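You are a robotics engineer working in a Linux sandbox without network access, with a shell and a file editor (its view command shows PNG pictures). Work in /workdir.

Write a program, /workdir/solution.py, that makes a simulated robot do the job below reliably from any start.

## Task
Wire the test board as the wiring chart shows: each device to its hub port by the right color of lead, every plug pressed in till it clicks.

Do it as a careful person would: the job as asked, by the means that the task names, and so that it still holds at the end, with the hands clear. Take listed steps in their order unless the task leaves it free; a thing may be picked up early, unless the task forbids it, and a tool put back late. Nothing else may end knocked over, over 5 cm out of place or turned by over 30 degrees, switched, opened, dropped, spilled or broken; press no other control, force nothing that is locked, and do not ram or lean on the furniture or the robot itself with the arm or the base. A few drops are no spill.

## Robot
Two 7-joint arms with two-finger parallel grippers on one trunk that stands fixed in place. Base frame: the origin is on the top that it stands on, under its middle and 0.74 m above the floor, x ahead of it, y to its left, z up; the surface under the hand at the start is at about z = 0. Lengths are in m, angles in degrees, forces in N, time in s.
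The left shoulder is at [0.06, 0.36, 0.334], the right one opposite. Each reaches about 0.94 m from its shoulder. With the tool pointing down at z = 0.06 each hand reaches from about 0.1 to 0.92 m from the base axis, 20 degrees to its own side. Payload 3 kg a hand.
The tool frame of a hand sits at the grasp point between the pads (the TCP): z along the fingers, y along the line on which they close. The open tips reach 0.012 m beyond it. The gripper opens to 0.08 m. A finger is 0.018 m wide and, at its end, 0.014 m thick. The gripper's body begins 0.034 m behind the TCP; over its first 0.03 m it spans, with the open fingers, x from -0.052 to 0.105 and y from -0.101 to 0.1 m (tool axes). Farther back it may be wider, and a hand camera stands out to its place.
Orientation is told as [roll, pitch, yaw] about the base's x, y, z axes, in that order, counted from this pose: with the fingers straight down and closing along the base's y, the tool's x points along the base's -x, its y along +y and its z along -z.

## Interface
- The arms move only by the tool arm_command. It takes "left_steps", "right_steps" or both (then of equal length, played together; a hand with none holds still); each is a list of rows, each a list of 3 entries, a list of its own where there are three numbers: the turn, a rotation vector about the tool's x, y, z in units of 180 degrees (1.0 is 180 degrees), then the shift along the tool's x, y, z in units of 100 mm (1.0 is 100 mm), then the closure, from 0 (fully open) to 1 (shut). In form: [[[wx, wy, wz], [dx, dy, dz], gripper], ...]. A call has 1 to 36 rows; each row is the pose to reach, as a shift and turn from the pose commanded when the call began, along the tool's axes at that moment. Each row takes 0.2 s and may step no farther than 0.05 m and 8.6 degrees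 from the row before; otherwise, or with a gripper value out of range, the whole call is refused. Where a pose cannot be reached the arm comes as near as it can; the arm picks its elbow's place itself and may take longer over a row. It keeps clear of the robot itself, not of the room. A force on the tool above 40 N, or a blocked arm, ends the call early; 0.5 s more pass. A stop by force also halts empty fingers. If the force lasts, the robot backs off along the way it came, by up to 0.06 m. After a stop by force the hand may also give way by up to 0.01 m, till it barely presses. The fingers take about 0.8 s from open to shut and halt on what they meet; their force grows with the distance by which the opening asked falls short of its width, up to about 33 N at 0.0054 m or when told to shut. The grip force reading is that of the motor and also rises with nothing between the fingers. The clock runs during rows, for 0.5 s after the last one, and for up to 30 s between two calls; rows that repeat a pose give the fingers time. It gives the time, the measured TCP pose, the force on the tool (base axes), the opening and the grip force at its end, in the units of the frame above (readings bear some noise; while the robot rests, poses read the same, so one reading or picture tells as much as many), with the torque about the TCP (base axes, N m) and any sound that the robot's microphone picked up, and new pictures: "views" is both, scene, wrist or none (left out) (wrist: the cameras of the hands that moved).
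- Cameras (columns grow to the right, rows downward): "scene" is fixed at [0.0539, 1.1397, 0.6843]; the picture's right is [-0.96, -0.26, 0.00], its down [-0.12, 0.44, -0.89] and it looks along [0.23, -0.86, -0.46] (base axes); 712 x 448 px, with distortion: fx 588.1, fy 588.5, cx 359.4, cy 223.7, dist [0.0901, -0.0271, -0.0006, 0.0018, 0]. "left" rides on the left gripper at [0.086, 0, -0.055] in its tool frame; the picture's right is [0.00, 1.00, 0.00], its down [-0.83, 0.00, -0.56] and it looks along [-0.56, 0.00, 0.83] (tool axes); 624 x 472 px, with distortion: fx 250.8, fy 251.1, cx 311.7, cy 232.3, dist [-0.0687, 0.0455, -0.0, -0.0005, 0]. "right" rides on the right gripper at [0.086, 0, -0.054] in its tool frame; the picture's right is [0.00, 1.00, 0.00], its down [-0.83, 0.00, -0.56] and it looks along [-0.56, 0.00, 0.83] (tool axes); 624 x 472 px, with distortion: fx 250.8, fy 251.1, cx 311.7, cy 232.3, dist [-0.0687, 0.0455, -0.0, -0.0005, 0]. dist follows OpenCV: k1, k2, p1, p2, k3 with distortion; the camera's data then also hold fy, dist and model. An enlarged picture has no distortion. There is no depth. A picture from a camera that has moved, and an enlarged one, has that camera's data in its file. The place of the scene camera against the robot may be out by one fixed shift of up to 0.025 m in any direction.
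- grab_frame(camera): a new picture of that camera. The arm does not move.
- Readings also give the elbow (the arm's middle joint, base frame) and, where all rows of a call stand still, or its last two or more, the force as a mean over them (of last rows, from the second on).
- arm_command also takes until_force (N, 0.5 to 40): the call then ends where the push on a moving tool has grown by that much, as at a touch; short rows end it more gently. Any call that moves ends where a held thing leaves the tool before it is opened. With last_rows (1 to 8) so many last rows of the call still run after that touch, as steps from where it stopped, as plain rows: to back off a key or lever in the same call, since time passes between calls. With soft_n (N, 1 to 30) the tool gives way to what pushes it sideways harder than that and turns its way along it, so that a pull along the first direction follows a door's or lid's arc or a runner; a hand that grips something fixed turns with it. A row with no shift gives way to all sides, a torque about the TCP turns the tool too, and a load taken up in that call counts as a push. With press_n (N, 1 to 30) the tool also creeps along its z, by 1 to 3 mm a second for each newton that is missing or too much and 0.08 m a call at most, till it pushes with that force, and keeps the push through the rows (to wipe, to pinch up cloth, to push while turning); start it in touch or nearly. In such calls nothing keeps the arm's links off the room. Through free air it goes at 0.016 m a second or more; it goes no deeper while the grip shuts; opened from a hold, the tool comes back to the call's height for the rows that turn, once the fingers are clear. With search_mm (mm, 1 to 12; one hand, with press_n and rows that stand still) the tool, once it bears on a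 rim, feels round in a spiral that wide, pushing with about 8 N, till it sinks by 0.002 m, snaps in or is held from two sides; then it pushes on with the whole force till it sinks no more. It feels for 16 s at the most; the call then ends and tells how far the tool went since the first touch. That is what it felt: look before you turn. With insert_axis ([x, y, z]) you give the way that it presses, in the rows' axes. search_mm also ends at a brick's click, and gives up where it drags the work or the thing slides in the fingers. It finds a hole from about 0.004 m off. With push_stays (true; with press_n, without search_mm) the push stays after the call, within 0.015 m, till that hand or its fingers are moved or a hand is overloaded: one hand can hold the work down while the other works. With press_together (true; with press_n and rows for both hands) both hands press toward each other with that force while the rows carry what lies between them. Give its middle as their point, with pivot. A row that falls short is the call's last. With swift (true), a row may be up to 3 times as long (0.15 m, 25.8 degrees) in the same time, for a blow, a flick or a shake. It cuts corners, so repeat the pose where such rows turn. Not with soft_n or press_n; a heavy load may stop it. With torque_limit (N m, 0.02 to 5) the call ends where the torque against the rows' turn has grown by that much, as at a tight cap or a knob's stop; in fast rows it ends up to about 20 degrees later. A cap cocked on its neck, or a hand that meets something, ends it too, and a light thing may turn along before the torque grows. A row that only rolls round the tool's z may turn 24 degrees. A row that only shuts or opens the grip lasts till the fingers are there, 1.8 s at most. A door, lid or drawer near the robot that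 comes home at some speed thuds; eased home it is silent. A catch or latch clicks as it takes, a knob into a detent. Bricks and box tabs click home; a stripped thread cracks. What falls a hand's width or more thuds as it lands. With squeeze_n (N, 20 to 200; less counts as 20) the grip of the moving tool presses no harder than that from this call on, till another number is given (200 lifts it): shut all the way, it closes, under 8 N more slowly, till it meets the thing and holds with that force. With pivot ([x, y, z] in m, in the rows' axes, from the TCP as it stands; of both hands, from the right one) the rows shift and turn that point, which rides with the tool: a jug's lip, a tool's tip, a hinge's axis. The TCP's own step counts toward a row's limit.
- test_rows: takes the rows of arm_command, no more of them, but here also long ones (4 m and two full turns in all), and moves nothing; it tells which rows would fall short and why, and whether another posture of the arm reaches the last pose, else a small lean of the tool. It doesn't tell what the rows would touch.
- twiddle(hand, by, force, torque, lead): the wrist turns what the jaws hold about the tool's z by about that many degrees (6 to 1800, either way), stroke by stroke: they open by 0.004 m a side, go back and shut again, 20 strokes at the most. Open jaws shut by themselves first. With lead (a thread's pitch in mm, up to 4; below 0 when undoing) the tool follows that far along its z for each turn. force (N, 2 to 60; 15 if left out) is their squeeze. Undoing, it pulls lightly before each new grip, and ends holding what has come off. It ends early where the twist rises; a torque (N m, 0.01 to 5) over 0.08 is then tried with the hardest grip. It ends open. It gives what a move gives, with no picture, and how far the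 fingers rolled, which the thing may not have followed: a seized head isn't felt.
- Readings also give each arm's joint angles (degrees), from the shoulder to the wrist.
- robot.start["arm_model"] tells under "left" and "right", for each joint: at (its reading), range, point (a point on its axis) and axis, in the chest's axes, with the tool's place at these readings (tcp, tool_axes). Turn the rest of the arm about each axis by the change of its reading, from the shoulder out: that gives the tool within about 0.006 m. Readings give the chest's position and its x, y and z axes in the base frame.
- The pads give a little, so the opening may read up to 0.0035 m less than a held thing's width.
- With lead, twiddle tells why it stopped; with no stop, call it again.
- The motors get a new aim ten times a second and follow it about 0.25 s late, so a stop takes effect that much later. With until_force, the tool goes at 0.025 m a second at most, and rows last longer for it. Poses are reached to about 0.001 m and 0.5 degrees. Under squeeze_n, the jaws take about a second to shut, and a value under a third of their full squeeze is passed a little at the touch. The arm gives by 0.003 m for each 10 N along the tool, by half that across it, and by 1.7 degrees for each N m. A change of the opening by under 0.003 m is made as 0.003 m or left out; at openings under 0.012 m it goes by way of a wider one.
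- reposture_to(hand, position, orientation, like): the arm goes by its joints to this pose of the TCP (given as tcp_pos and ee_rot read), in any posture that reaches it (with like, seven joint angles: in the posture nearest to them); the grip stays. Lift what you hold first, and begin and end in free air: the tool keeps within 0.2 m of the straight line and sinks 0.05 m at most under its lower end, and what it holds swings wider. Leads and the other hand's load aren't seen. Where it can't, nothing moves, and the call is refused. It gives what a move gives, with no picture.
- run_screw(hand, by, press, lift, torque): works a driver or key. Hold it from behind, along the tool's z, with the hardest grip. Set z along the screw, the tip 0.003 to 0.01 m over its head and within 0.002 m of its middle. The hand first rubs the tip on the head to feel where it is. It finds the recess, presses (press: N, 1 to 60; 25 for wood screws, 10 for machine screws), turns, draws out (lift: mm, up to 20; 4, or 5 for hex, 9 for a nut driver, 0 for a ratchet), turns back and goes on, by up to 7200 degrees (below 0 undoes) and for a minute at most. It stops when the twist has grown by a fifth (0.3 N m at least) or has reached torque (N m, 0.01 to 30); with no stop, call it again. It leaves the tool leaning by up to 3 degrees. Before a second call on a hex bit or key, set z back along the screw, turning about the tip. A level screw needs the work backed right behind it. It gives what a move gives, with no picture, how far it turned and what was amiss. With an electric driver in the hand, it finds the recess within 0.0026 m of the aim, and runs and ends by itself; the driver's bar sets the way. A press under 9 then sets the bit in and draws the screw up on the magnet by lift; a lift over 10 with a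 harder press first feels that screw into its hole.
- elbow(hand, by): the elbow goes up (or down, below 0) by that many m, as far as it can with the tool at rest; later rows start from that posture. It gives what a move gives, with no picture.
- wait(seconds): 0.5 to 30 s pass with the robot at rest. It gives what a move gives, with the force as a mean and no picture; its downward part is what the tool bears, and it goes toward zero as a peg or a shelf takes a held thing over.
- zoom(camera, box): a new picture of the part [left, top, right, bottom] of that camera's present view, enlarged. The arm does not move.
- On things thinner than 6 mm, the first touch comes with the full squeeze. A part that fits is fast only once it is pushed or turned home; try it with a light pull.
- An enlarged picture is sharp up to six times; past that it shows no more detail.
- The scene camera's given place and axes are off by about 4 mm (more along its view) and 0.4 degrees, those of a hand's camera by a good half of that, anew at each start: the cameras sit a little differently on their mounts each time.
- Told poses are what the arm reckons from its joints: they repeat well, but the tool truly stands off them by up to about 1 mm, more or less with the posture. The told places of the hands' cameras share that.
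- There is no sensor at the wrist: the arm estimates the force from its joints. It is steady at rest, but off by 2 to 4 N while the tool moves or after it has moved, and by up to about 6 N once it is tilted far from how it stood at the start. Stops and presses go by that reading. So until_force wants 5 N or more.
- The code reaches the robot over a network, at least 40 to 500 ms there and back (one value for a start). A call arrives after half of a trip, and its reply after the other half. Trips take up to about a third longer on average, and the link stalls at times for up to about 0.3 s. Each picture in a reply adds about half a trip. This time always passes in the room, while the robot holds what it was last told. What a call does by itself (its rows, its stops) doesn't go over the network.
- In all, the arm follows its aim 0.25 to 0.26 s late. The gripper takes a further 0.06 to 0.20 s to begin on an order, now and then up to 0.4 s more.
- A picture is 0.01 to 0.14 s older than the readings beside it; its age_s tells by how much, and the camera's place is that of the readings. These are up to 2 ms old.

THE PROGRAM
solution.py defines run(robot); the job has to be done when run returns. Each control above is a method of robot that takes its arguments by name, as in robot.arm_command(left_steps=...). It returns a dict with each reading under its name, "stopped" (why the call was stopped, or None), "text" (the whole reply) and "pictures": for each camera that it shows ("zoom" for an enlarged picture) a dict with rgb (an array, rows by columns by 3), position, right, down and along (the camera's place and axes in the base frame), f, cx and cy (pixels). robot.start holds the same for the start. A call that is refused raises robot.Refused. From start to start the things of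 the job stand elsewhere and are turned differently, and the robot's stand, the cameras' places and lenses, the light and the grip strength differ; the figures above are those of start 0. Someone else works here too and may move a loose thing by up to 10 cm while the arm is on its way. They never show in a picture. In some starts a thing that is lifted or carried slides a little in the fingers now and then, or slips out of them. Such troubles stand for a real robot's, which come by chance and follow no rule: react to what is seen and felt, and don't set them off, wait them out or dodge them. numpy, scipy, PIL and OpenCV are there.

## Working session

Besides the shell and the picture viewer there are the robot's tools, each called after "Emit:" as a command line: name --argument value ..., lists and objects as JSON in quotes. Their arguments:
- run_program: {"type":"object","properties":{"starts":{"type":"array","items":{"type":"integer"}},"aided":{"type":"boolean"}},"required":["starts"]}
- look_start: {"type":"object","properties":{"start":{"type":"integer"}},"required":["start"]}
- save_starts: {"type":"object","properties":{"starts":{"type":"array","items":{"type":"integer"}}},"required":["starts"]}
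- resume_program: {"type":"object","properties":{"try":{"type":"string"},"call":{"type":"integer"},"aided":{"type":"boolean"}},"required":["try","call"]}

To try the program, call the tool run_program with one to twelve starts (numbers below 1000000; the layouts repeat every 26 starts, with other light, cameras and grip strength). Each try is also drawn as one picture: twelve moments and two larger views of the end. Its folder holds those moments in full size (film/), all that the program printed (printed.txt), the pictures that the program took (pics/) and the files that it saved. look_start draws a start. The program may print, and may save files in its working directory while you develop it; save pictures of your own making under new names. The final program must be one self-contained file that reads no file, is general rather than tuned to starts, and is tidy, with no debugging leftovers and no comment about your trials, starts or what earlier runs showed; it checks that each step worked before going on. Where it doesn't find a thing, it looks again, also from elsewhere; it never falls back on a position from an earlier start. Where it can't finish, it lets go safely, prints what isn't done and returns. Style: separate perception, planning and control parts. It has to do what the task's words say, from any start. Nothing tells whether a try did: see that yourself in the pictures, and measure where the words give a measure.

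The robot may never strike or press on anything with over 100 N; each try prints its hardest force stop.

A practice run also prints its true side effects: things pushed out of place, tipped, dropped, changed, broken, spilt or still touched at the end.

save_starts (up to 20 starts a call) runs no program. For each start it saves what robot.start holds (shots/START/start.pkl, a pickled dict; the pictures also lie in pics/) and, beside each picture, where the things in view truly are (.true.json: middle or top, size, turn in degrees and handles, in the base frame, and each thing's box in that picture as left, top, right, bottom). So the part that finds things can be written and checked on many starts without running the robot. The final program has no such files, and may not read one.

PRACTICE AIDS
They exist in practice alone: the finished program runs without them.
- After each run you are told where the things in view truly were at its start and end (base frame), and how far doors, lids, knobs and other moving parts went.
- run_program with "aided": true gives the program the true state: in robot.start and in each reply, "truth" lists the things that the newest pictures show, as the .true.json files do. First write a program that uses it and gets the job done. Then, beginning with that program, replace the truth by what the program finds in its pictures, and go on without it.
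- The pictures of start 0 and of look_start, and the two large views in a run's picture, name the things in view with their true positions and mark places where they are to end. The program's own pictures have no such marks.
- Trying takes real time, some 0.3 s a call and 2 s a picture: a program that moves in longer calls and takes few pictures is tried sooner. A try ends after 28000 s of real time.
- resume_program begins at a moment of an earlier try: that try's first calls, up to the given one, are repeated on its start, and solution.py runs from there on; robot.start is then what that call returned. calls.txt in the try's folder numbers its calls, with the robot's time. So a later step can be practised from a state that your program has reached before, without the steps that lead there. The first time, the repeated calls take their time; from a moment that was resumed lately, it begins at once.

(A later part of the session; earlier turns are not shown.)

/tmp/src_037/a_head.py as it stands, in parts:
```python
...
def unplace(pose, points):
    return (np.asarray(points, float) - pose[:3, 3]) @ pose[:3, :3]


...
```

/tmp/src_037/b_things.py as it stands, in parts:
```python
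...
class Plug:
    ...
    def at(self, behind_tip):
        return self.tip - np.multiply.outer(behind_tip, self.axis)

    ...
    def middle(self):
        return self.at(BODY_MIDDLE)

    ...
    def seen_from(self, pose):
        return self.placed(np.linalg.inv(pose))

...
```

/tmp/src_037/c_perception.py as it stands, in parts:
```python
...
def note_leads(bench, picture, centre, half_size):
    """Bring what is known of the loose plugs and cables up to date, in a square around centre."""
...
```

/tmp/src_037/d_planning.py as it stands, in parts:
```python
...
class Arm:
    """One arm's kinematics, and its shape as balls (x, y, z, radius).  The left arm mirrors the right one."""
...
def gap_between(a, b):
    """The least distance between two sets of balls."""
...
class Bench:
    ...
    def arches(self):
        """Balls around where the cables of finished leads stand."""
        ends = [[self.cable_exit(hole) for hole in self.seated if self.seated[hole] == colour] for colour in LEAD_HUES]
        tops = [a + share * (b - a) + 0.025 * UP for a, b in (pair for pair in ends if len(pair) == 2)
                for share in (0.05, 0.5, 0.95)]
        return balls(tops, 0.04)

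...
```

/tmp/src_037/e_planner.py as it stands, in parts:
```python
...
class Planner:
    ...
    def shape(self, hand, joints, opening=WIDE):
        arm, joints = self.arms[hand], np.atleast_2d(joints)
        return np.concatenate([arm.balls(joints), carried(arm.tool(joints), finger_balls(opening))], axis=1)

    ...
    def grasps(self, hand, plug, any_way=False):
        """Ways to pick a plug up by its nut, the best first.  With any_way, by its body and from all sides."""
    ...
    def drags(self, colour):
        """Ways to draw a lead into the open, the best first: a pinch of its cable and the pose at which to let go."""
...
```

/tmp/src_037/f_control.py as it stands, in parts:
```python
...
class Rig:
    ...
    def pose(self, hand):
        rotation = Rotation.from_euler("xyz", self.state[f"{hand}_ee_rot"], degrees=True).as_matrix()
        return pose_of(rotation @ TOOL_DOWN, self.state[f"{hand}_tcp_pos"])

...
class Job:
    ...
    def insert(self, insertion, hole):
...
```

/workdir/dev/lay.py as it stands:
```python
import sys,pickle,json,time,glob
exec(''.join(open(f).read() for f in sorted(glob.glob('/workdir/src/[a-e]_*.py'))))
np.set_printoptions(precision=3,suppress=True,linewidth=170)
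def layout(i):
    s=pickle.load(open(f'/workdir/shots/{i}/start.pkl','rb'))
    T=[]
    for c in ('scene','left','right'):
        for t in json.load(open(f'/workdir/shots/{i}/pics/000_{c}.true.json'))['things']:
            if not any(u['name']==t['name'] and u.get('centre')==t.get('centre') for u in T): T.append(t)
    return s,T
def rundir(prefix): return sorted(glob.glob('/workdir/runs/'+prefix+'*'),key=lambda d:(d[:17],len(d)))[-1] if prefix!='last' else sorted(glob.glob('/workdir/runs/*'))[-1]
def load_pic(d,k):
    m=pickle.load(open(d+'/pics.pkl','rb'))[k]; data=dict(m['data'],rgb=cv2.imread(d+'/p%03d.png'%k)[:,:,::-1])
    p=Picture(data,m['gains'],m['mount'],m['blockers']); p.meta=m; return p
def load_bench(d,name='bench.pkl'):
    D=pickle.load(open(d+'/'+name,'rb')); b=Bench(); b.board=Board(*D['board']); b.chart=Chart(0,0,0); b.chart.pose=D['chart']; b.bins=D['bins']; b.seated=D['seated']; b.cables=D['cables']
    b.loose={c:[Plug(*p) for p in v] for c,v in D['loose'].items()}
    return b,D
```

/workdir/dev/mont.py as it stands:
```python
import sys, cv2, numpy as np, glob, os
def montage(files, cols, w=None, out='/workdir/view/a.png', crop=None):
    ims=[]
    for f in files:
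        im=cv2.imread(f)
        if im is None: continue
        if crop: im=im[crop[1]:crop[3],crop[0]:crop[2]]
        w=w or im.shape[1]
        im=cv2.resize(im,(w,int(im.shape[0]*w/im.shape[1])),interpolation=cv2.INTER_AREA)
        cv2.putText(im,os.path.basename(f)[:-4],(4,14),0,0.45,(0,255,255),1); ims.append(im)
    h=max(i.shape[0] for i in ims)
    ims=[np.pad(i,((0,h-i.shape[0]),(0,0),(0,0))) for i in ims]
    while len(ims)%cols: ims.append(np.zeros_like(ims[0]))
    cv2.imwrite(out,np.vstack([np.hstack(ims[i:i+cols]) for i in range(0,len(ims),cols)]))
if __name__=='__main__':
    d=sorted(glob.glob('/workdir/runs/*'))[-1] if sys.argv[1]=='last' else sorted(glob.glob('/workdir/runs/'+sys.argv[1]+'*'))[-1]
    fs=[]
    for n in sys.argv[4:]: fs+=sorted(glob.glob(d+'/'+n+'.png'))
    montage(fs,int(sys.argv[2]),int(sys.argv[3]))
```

```bash
cd /workdir && cat > /tmp/q3.py <<'EOF'
exec(open('/workdir/dev/lay.py').read())
import re
for d in sorted(glob.glob('/workdir/runs/034_*')+glob.glob('/workdir/runs/037_*')):
    out=[]; L=open(d+'/log.txt').read().split('\n'); step=None; pend=False
    for i,l in enumerate(L):
        m=re.match(r'STEP call (\d+)',l)
        if m: step=int(m.group(1)); pend=False
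        if re.match(r'\s+near',l): pend=True; col=l.split()[1]
        m=re.match(r"\d+ t\d+ arm (\w) \[.*?\] \[(.*?)\].*until_force': 9",l)
        if m and pend:
            pend=False
            b,D=load_bench(d,'step%03d.pkl'%step); P=Planner(D['start'],b)
            hand='left' if m.group(1)=='l' else 'right'; q=np.array(m.group(2).split(','),float)
            sh=P.shape(hand,q)
            g=gap_between(sh,b.arches())[0]
            if g<0.05: out.append('%s %.0f'%(col,g*1000))
    print(d[-12:],out)
EOF
python3 /tmp/q3.py
```

```text
034_start100 ['green 22']
034_start101 ['yellow 4', 'yellow 17']
034_start102 ['blue 36']
034_start103 ['blue 40', 'yellow -6']
034_start104 ['blue 10', 'yellow 21']
034_start105 ['yellow -3', 'green -9']
034_start106 ['green 30', 'yellow -14']
034_start107 ['blue -0', 'yellow 11']
034_start108 ['red 45', 'green 11']
034_start109 ['red 39', 'green 36']
034_start110 ['blue 33', 'yellow 10']
034_start111 ['yellow 8']
037_start112 ['yellow 7']
037_start113 ['green 42', 'yellow 39']
037_start114 ['yellow 9', 'green 38']
037_start115 ['blue -17', 'yellow -8']
037_start116 ['blue 29', 'purple 48']
037_start117 ['yellow 24', 'purple 33']
037_start118 ['blue 19', 'yellow 24']
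037_start119 ['green 45', 'yellow 26']
037_start120 ['blue 16', 'yellow 8']
037_start121 ['yellow -2', 'blue 23', 'red 37']
037_start122 ['blue -11', 'red 48', 'yellow 2', 'red 28', 'red 20']
037_start123 ['blue 3', 'yellow -15']
```

```bash
cd /workdir && cat > /tmp/q4.py <<'EOF'
exec(open('/workdir/dev/lay.py').read())
import re
for d in sorted(glob.glob('/workdir/runs/034_*')+glob.glob('/workdir/runs/037_*')):
    out=[]; L=open(d+'/log.txt').read().split('\n'); step=None; pend=False
    for i,l in enumerate(L):
        m=re.match(r'STEP call (\d+)',l)
        if m: step=int(m.group(1))
        if re.match(r'\s+near',l): pend=True; col=l.split()[1]
        m=re.match(r"\d+ t\d+ arm (\w) \[(.*?)\] \[(.*?)\].*until_force': 9",l)
        if m and pend:
            pend=False; h=m.group(1); p0=np.array(m.group(2).split(','),float)
            b,D=load_bench(d,'step%03d.pkl'%step); P=Planner(D['start'],b)
            hand='left' if h=='l' else 'right'; q=np.array(m.group(3).split(','),float)
            cam=P.shape(hand,q)[:,len(Arm.SHAPE)-1:len(Arm.SHAPE)]
            g=gap_between(cam,b.arches())[0]
            path=[]
            for k in L[i:i+25]:
                mm=re.match(r"\d+ t\d+ rep "+h+r" \[(.*?)\]",k)
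                if mm:
                    p=np.array(mm.group(1).split(','),float); path.append(p)
                    if p[2]>0.4: break
            off=max([np.linalg.norm((p-p0)[:2]) for p in path],default=0)
            out.append('%s off%.0f/%d'%(col[:3],off*1000,len(path))+(' CAM%.0f z%.0f'%(g*1000,cam[0,0,2]*1000) if g<0.03 else ''))
    print(d[-12:],' | '.join(out))
EOF
python3 /tmp/q4.py
```

```text
034_start100 blu off1/2 | yel off78/2 | pur off1/2 | red off9/2 | gre off110/2
034_start101 gre off70/3 | blu off3/2 | red off1/2 | pur off1/2 | yel off816/3 | yel off84/2 | yel off14/2
034_start102 gre off71/3 | pur off14/2 | blu off1/2 | red off1/2 | yel off6/1
034_start103 pur off13/2 | gre off9/1 | red off0/2 | blu off10/3 | yel off69/2
034_start104 gre off79/2 | pur off14/2 | pur off246/2 | pur off271/2 | pur off77/2 | pur off262/3 | blu off13/2 | red off74/2 | yel off75/3
034_start105 blu off0/1 | pur off14/1 | yel off13/2 CAM-3 z62 | red off10/2 | gre off74/3
034_start106 blu off1/2 | pur off1/2 | gre off80/2 | yel off79/3 CAM4 z56 | red off139/2
034_start107 pur off1/2 | gre off74/3 | red off1/2 | blu off7/2 CAM-0 z88 | yel off81/2 CAM27 z58
034_start108 blu off14/2 | yel off1/2 | pur off73/1 | red off11/3 | gre off130/2 CAM25 z39
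034_start109 blu off0/1 | yel off79/2 | pur off1/1 | red off10/2 | gre off101/2
034_start110 gre off12/2 | pur off61/1 | blu off60/1 | yel off83/2 CAM10 z57 | red off10/2
034_start111 gre off80/2 | blu off15/2 | pur off1/1 | yel off81/2 CAM25 z60 | red off10/2
037_start112 gre off1/2 | blu off36/2 | pur off0/1 | yel off14/1 CAM22 z59 | red off10/2
037_start113 blu off61/1 | pur off14/2 | gre off101/2 | red off9/2 | yel off81/2
037_start114 blu off13/2 | pur off15/2 | yel off87/2 CAM9 z57 | red off9/1 | gre off108/3
037_start115 gre off70/3 | pur off13/2 | red off1/2 | blu off60/1 CAM-17 z79 | yel off79/3 CAM-8 z63
037_start116 gre off80/3 | blu off0/2 CAM29 z75 | yel off85/2 | red off10/3 | pur off1/3 | pur off54/3
037_start117 gre off82/2 | blu off0/2 | yel off71/2 | pur off10/2 | red off10/3
037_start118 gre off77/2 | pur off13/2 | blu off1/1 CAM19 z82 | yel off79/2 | red off147/2
037_start119 blu off14/2 | pur off0/2 | gre off50/2 | yel off77/2 | red off10/2
037_start120 gre off77/3 | pur off15/2 | blu off12/1 | red off1/2 | yel off79/3 CAM8 z62
037_start121 pur off1/1 | gre off79/2 | yel off13/2 CAM-2 z58 | blu off11/2 | red off10/2
037_start122 gre off79/3 | pur off15/2 | blu off70/2 | red off169/1 | red off456/2 | yel off93/2 CAM2 z67 | red off169/1 | red off617/2 CAM28 z86 | red off451/2 | red off241/1 | red off179/2 | red off10/2 CAM20 z84
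037_start123 gre off80/2 | pur off1/2 | blu off13/2 CAM8 z56 | yel off75/2 | red off10/2
```

```bash
cd /workdir && cat > /tmp/q5.py <<'EOF'
exec(open('/workdir/dev/lay.py').read())
import re
sys.path.insert(0,'/workdir/dev')
from mont import montage
files=[]
for n in ('032_start19','034_start100','034_start104','034_start109','034_start111','037_start114'):
    d='/workdir/runs/'+n
    fs=sorted(glob.glob(d+'/step*.pkl'),key=lambda f:int(f.split('step')[-1][:-4]))
    prev=None
    for f in fs:
        b,D=load_bench(d,f.split('/')[-1])
        cur=[(p.middle[:2].round(3).tolist(),round(float(np.degrees(np.arctan2(p.axis[1],p.axis[0]))))) for p in b.loose['red']]
        if cur!=prev and cur: print(n,f[-11:],D['wire'],cur)
        prev=cur
    pics=[]
    for l in open(d+'/log.txt'):
        m=re.match(r'\s+pic (\d+)',l)
        if m: pics.append(int(m.group(1)))
        if re.match(r'\s+near red',l): print(l.strip()); files.append(d+'/p%03d.png'%pics[-2]); break
montage(files,3,500)
EOF
python3 /tmp/q5.py
```

```text
032_start19 step045.pkl None [([0.342, 0.294], -80), ([0.391, 0.302], -82)]
032_start19 step062.pkl green [([0.392, 0.301], -81), ([0.342, 0.293], -81)]
032_start19 step167.pkl purple [([0.392, 0.3], -81), ([0.342, 0.292], -81)]
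near red m0.88 tip [377.9 267.8   6.7] axis [ 0.032 -0.996 -0.079] err [-1.   1.2  0.8] tilt 90/85.5
034_start100 step044.pkl None [([0.384, 0.303], -86), ([0.334, 0.298], -85)]
034_start100 step280.pkl purple [([0.336, 0.296], -85), ([0.385, 0.301], -85)]
near red m0.88 tip [368.8 269.9   6. ] axis [-0.045 -0.995 -0.084]
034_start104 step044.pkl None [([0.376, 0.31], -59), ([0.334, 0.281], -58)]
034_start104 step061.pkl green [([0.335, 0.282], -56), ([0.377, 0.311], -58)]
034_start104 step157.pkl purple [([0.384, 0.302], -45), ([0.34, 0.263], -48)]
034_start104 step287.pkl purple [([0.337, 0.263], -47), ([0.381, 0.302], -43)]
034_start104 step321.pkl purple [([0.337, 0.263], -46), ([0.38, 0.302], -43)]
034_start104 step343.pkl purple [([0.383, 0.302], -46), ([0.339, 0.263], -49)]
034_start104 step371.pkl purple [([0.382, 0.301], -46), ([0.339, 0.263], -48)]
near red m0.80 tip [405.2 280.    6.6] axis [ 0.705 -0.703 -0.091]
034_start109 step044.pkl None [([0.365, 0.273], -109), ([0.32, 0.291], -110)]
034_start109 step255.pkl purple [([0.366, 0.273], -108)]
near red m0.89 tip [409.8 226.6   6.3] axis [-0.269 -0.96  -0.076]
034_start111 step044.pkl None [([0.323, 0.332], -120), ([0.367, 0.316], -120)]
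034_start111 step061.pkl green [([0.37, 0.317], -121), ([0.326, 0.333], -120)]
034_start111 step253.pkl purple [([0.37, 0.317], -122), ([0.325, 0.335], -120)]
near red m0.91 tip [333.7 289.7   7.5] axis [-0.613 -0.788 -0.048]
037_start114 step044.pkl None [([0.334, 0.318], -92), ([0.384, 0.318], -95)]
037_start114 step153.pkl purple [([0.335, 0.318], -92), ([0.384, 0.317], -97)]
near red m0.80 tip [321.5 271.1   5.4] axis [-0.733 -0.667 -0.135]
```

View /workdir/view/a.png

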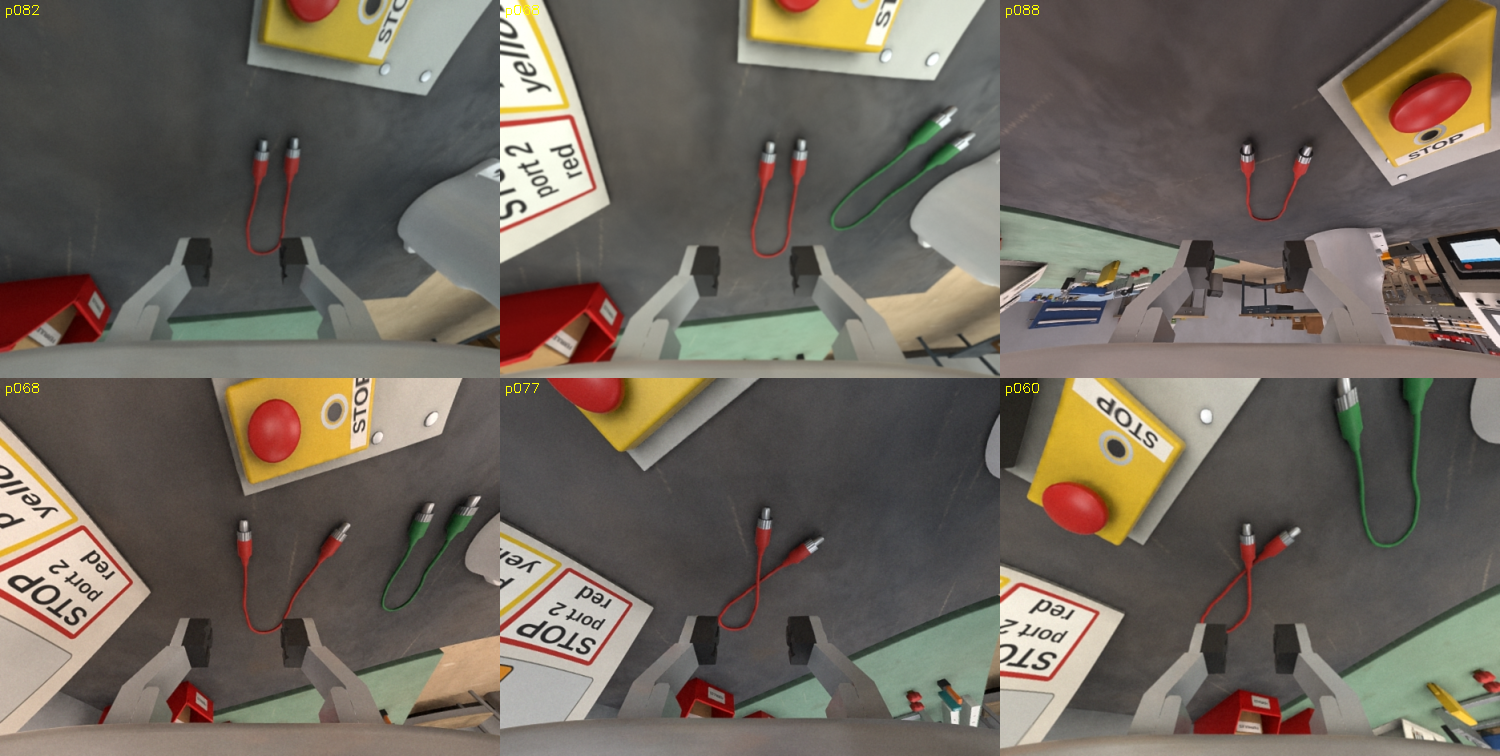

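```bash
cd /workdir && cat > /tmp/q6.py <<'EOF'
exec(open('/workdir/dev/lay.py').read())
d='/workdir/runs/037_start122'
for step,hand,far,near in ((341,'right',63,64),(356,'left',67,68),(513,'right',90,91),(531,'right',94,95),(554,'right',98,99),(575,'left',102,103),(600,'right',106,107),(634,'left',111,112)):
    b,D=load_bench(d,'step%03d.pkl'%step); P=Planner(D['start'],b)
    p=load_pic(d,far); note_leads(b,p,np.array([0.36,0.16,0]),0.16)
    print(step,[(q.tip.round(3),q.axis.round(2),round(q.match,2)) for q in b.loose['red']])
    for q in b.loose['red']:
        for aw in (False,True):
            g=P.grasps(hand,q,aw)
            if g:
                g=g[0]; o=[x for x in b.loose['red'] if x is not q]
                print('    ',aw,'cost %.1f open %.3f'%(g.cost,g.opening),'axis',q.seen_from(g.pose).axis.round(2),'other',[unplace(g.pose,x.at(np.array([0.005,0.016,0.036]))).round(3).tolist() for x in o])
    t=time.time(); dr=P.drags('red'); print('   drags',len(dr),[(x[0].hand,x[0].pose[:2,3].round(3),x[1][:2,3].round(3)) for x in dr[:2]],round(time.time()-t))
EOF
python3 /tmp/q6.py
```

```text
341 [(array([0.362, 0.135, 0.007]), array([ 0., -1., -0.]), 0.84), (array([0.376, 0.139, 0.007]), array([-0.2 , -0.98, -0.01]), 0.83)]
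     False cost 4.4 open 0.048 axis [ 0.88 -0.47  0.  ] other [[[-0.005, -0.015, 0.006], [-0.015, -0.011, 0.006], [-0.034, -0.006, 0.006]]]
     True cost 6.7 open 0.036 axis [0.99 0.02 0.11] other [[[0.022, -0.014, 0.016], [0.011, -0.016, 0.015], [-0.008, -0.02, 0.014]]]
     False cost 6.3 open 0.057 axis [0.74 0.67 0.01] other [[[-0.0, 0.019, 0.006], [-0.01, 0.013, 0.006], [-0.027, 0.003, 0.006]]]
     True cost 8.6 open 0.046 axis [ 0.91 -0.42 -0.05] other [[[0.035, -0.002, 0.011], [0.026, 0.005, 0.012], [0.01, 0.017, 0.014]]]
   drags 67 [('right', array([0.4  , 0.263]), array([0.363, 0.377])), ('right', array([0.397, 0.24 ]), array([0.36 , 0.354]))] 2
356 [(array([0.353, 0.138, 0.007]), array([-0.27, -0.96, -0.  ]), 0.88), (array([0.368, 0.136, 0.007]), array([-0.51, -0.86, -0.  ]), 0.88)]
     False cost 7.8 open 0.041 axis [ 0.97 -0.24 -0.03] other [[[-0.0, -0.017, 0.009], [-0.011, -0.017, 0.009], [-0.031, -0.017, 0.008]]]
     True cost 10.7 open 0.066 axis [ 0.62 -0.77  0.16] other [[[0.003, -0.028, 0.009], [-0.006, -0.022, 0.007], [-0.022, -0.01, 0.003]]]
     False cost 6.4 open 0.036 axis [ 1. -0.  0.] other [[[0.012, 0.014, 0.013], [0.002, 0.017, 0.013], [-0.018, 0.022, 0.014]]]
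     True cost 9.0 open 0.046 axis [ 0.91 -0.42 -0.05] other [[[0.035, -0.001, 0.011], [0.027, 0.006, 0.012], [0.012, 0.019, 0.014]]]
   drags 84 [('right', array([0.434, 0.254]), array([0.374, 0.358])), ('right', array([0.427, 0.238]), array([0.367, 0.342]))] 2
513 [(array([0.354, 0.137, 0.007]), array([-0.26, -0.97, -0.  ]), 0.85), (array([0.368, 0.136, 0.007]), array([-0.51, -0.86, -0.01]), 0.85)]
     False cost 5.0 open 0.041 axis [ 0.97 -0.24  0.  ] other [[[0.0, -0.016, 0.006], [-0.011, -0.016, 0.006], [-0.031, -0.017, 0.006]]]
     True cost 6.8 open 0.036 axis [0.99 0.02 0.11] other [[[0.023, -0.014, 0.016], [0.013, -0.017, 0.015], [-0.007, -0.023, 0.014]]]
     False cost 6.2 open 0.036 axis [ 1.   -0.    0.01] other [[[0.012, 0.014, 0.013], [0.002, 0.016, 0.013], [-0.018, 0.022, 0.014]]]
     True cost 8.8 open 0.046 axis [ 0.91 -0.42 -0.05] other [[[0.035, -0.001, 0.011], [0.027, 0.006, 0.012], [0.012, 0.019, 0.014]]]
   drags 84 [('right', array([0.437, 0.263]), array([0.377, 0.367])), ('right', array([0.435, 0.254]), array([0.375, 0.358]))] 2
531 [(array([0.363, 0.14 , 0.007]), array([-0.75, -0.66, -0.  ]), 0.85), (array([0.345, 0.144, 0.007]), array([-0.56, -0.83, -0.  ]), 0.85)]
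     False cost 8.1 open 0.041 axis [0.97 0.24 0.04] other [[[0.012, 0.019, 0.014], [0.001, 0.019, 0.014], [-0.019, 0.019, 0.014]]]
     True cost 6.3 open 0.036 axis [ 0.99 -0.02  0.11] other [[[0.036, 0.015, 0.018], [0.025, 0.018, 0.017], [0.006, 0.023, 0.015]]]
     False cost 5.0 open 0.036 axis [1. 0. 0.] other [[[-0.0, -0.018, 0.013], [-0.011, -0.02, 0.013], [-0.03, -0.025, 0.014]]]
     True cost 7.6 open 0.024 axis [0.99 0.02 0.11] other [[[0.019, -0.02, 0.016], [0.008, -0.023, 0.015], [-0.011, -0.028, 0.014]]]
   drags 90 [('right', array([0.464, 0.24 ]), array([0.384, 0.329])), ('right', array([0.464, 0.24 ]), array([0.404, 0.344]))] 2
554 [(array([0.346, 0.143, 0.007]), array([-0.55, -0.84, -0.01]), 0.84), (array([0.363, 0.139, 0.007]), array([-0.74, -0.67, -0.01]), 0.84)]
     False cost 5.0 open 0.036 axis [1.   0.   0.01] other [[[0.0, -0.017, 0.013], [-0.01, -0.02, 0.013], [-0.03, -0.025, 0.014]]]
     True cost 7.7 open 0.024 axis [0.99 0.02 0.11] other [[[0.019, -0.02, 0.016], [0.009, -0.023, 0.015], [-0.01, -0.028, 0.014]]]
     False cost 8.1 open 0.041 axis [0.97 0.24 0.04] other [[[0.012, 0.019, 0.014], [0.001, 0.019, 0.014], [-0.019, 0.019, 0.014]]]
     True cost 6.4 open 0.036 axis [ 0.99 -0.02  0.11] other [[[0.035, 0.015, 0.018], [0.025, 0.018, 0.017], [0.006, 0.023, 0.015]]]
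   drags 97 [('right', array([0.464, 0.238]), array([0.383, 0.327])), ('right', array([0.46 , 0.231]), array([0.379, 0.321]))] 2
575 [(array([0.363, 0.139, 0.007]), array([-0.74, -0.67, -0.  ]), 0.89), (array([0.346, 0.144, 0.007]), array([-0.55, -0.83, -0.  ]), 0.89)]
     False cost 8.3 open 0.041 axis [0.97 0.24 0.04] other [[[0.012, 0.019, 0.014], [0.001, 0.019, 0.014], [-0.019, 0.019, 0.014]]]
     True cost 6.5 open 0.036 axis [ 0.99 -0.02  0.11] other [[[0.035, 0.015, 0.017], [0.025, 0.018, 0.017], [0.005, 0.023, 0.015]]]
     False cost 9.5 open 0.041 axis [ 0.96 -0.24  0.11] other [[[-0.004, -0.018, 0.007], [-0.015, -0.018, 0.005], [-0.035, -0.018, 0.003]]]
     True cost 16.2 open 0.024 axis [0.99 0.02 0.11] other [[[0.02, -0.02, 0.016], [0.009, -0.023, 0.015], [-0.01, -0.028, 0.014]]]
   drags 91 [('right', array([0.464, 0.239]), array([0.383, 0.328])), ('right', array([0.461, 0.234]), array([0.381, 0.323]))] 2
600 [(array([0.341, 0.149, 0.007]), array([-0.62, -0.78, -0.  ]), 0.85), (array([0.358, 0.141, 0.007]), array([-0.78, -0.63, -0.01]), 0.84)]
     False cost 5.6 open 0.036 axis [1. 0. 0.] other [[[0.002, -0.018, 0.013], [-0.009, -0.02, 0.013], [-0.028, -0.025, 0.014]]]
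     True cost 7.6 open 0.024 axis [0.99 0.02 0.11] other [[[0.021, -0.021, 0.016], [0.011, -0.023, 0.015], [-0.009, -0.028, 0.014]]]
     False cost 7.9 open 0.048 axis [0.88 0.47 0.01] other [[[0.004, 0.022, 0.006], [-0.007, 0.019, 0.006], [-0.026, 0.014, 0.006]]]
     True cost 7.0 open 0.024 axis [ 1.   -0.    0.01] other [[[0.034, 0.02, 0.013], [0.023, 0.022, 0.013], [0.004, 0.026, 0.013]]]
   drags 92 [('right', array([0.471, 0.238]), array([0.411, 0.342])), ('right', array([0.471, 0.238]), array([0.391, 0.327]))] 2
634 [(array([0.356, 0.135, 0.007]), array([-0.55, -0.84, -0.  ]), 0.89), (array([0.345, 0.153, 0.007]), array([-0.31, -0.95, -0.  ]), 0.87)]
     False cost 5.5 open 0.036 axis [ 1. -0.  0.] other [[[-0.003, 0.02, 0.013], [-0.014, 0.023, 0.014], [-0.033, 0.028, 0.014]]]
     True cost 6.8 open 0.024 axis [ 1. -0.  0.] other [[[0.017, 0.023, 0.013], [0.006, 0.026, 0.013], [-0.013, 0.031, 0.014]]]
     False cost 15.0 open 0.057 axis [ 0.74 -0.67  0.08] other [[[0.003, -0.027, 0.007], [-0.007, -0.022, 0.006], [-0.024, -0.013, 0.004]]]
     True cost 7.3 open 0.024 axis [ 1. -0.  0.] other [[[0.04, -0.021, 0.007], [0.03, -0.024, 0.006], [0.01, -0.029, 0.006]]]
   drags 88 [('right', array([0.372, 0.239]), array([0.492, 0.239])), ('right', array([0.383, 0.262]), array([0.501, 0.237]))] 2
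```

```bash
cd /workdir && cat > /tmp/q7.py <<'EOF'
exec(open('/workdir/dev/lay.py').read())
import re
for d in sorted(glob.glob('/workdir/runs/03[2-7]_*')):
    L=open(d+'/log.txt').read().split('\n'); step=None
    for i,l in enumerate(L):
        m=re.match(r'STEP call (\d+)',l)
        if m: step=int(m.group(1))
        m=re.match(r"\s+fetch \['[-\d.]+ (\w+) (\w+) \[(.*?)\] (drag|2)",l)
        if m:
            col=m.group(1)
            j=next((k for k in range(i+1,len(L)) if L[k].startswith('STEP')),len(L))
            seg=[k for k in L[i:j] if re.match(r'\d+ t\d+ arm',k)]
            shut=[np.array(re.search(r'\[(.*?)\]',k).group(1).split(','),float) for k in seg if float(re.search(r'gap ([\d.]+)',k).group(1))<0.008]
            if len(shut)<3: print(d[-12:],col,'no drag',[k for k in L[i:j] if 'SETB' in k]); continue
            pics=[int(re.match(r'\s+pic (\d+)',k).group(1)) for k in L[i:j+14] if re.match(r'\s+pic',k)]
            b,D=load_bench(d,'step%03d.pkl'%step); b.loose[col]=[]
            note_leads(b,load_pic(d,pics[0]),shut[0],0.25); before=[p.middle[:2] for p in b.loose[col]]
            b.loose[col]=[]
            for k in pics[1:3]:
                p=load_pic(d,k); note_leads(b,p,p.meta['pose'][:3,3],0.33)
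            print(d[-12:],col,'pinch',shut[0][:2],'->',shut[-1][:2],'before',before,'after',[p.middle[:2] for p in b.loose[col]],pics)
EOF
python3 /tmp/q7.py
```

```text
/033_start23 yellow pinch [ 0.211 -0.517] -> [ 0.437 -0.598] before [array([ 0.221, -0.368]), array([ 0.172, -0.369])] after [array([ 0.38 , -0.465]), array([ 0.322, -0.482])] [11, 12, 13]
/033_start24 yellow pinch [ 0.259 -0.485] -> [ 0.428 -0.423] before [array([ 0.209, -0.392]), array([ 0.165, -0.414])] after [array([ 0.333, -0.364]), array([ 0.266, -0.44 ])] [11, 12, 13, 14]
034_start101 purple no drag ['    SETBACK the purple plug cannot be made out in the right hand']
034_start101 yellow pinch [ 0.187 -0.519] -> [ 0.427 -0.52 ] before [array([ 0.171, -0.369]), array([ 0.221, -0.368])] after [array([ 0.332, -0.423]), array([ 0.304, -0.435])] [76, 77, 78]
034_start102 yellow pinch [ 0.266 -0.522] -> [ 0.435 -0.583] before [array([ 0.164, -0.414]), array([ 0.209, -0.391])] after [array([ 0.345, -0.476]), array([ 0.287, -0.513])] [75, 76, 77]
034_start107 yellow pinch [ 0.294 -0.461] -> [ 0.408 -0.501] before [array([ 0.262, -0.382]), array([ 0.216, -0.401])] after [array([ 0.359, -0.43 ]), array([ 0.283, -0.462])] [79, 80, 81, 82]
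/035_start23 yellow no drag []
/035_start23 yellow pinch [ 0.225 -0.485] -> [ 0.416 -0.569] before [array([ 0.222, -0.367]), array([ 0.172, -0.368])] after [array([ 0.366, -0.461]), array([ 0.281, -0.49 ])] [93, 94, 95]
s/035_start3 yellow pinch [ 0.296 -0.465] -> [ 0.406 -0.585] before [array([ 0.264, -0.382]), array([ 0.217, -0.4  ])] after [array([ 0.303, -0.521]), array([ 0.366, -0.508])] [109, 110, 111]
s/035_start9 red pinch [0.394 0.361] -> [0.381 0.481] before [array([0.365, 0.274]), array([0.34 , 0.274])] after [array([0.346, 0.383]), array([0.365, 0.39 ])] [119, 120, 121, 122]
/036_start12 yellow no drag ['    SETBACK the yellow cable is no longer where it was']
/036_start13 blue no drag ['    SETBACK the blue cable is no longer where it was']
/036_start13 blue no drag ['    SETBACK the blue cable is no longer where it was']
/036_start13 blue no drag ['    SETBACK the blue cable is no longer where it was']
/036_start13 blue no drag ['    SETBACK the blue cable is no longer where it was']
/036_start23 blue no drag []
/036_start23 yellow pinch [ 0.227 -0.482] -> [ 0.418 -0.568] before [array([ 0.222, -0.368]), array([ 0.173, -0.369])] after [array([ 0.375, -0.46 ]), array([ 0.28 , -0.489])] [142, 143, 144]
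s/036_start3 red no drag []
s/036_start3 blue no drag []
s/036_start3 yellow pinch [ 0.296 -0.464] -> [ 0.406 -0.586] before [array([ 0.264, -0.382]), array([ 0.218, -0.4  ])] after [array([ 0.304, -0.521]), array([ 0.369, -0.509])] [225, 226, 227]
s/036_start3 purple pinch [0.465 0.112] -> [0.381 0.255] before [array([0.416, 0.1  ]), array([0.508, 0.21 ])] after [array([0.339, 0.253]), array([0.511, 0.324])] [395, 396, 397]
s/036_start3 purple no drag ['    SETBACK the right hand missed the purple cable']
s/036_start3 purple no drag ['    SETBACK the right hand missed the purple cable']
s/036_start3 purple no drag ['    SETBACK the purple cable is no longer where it was']
```

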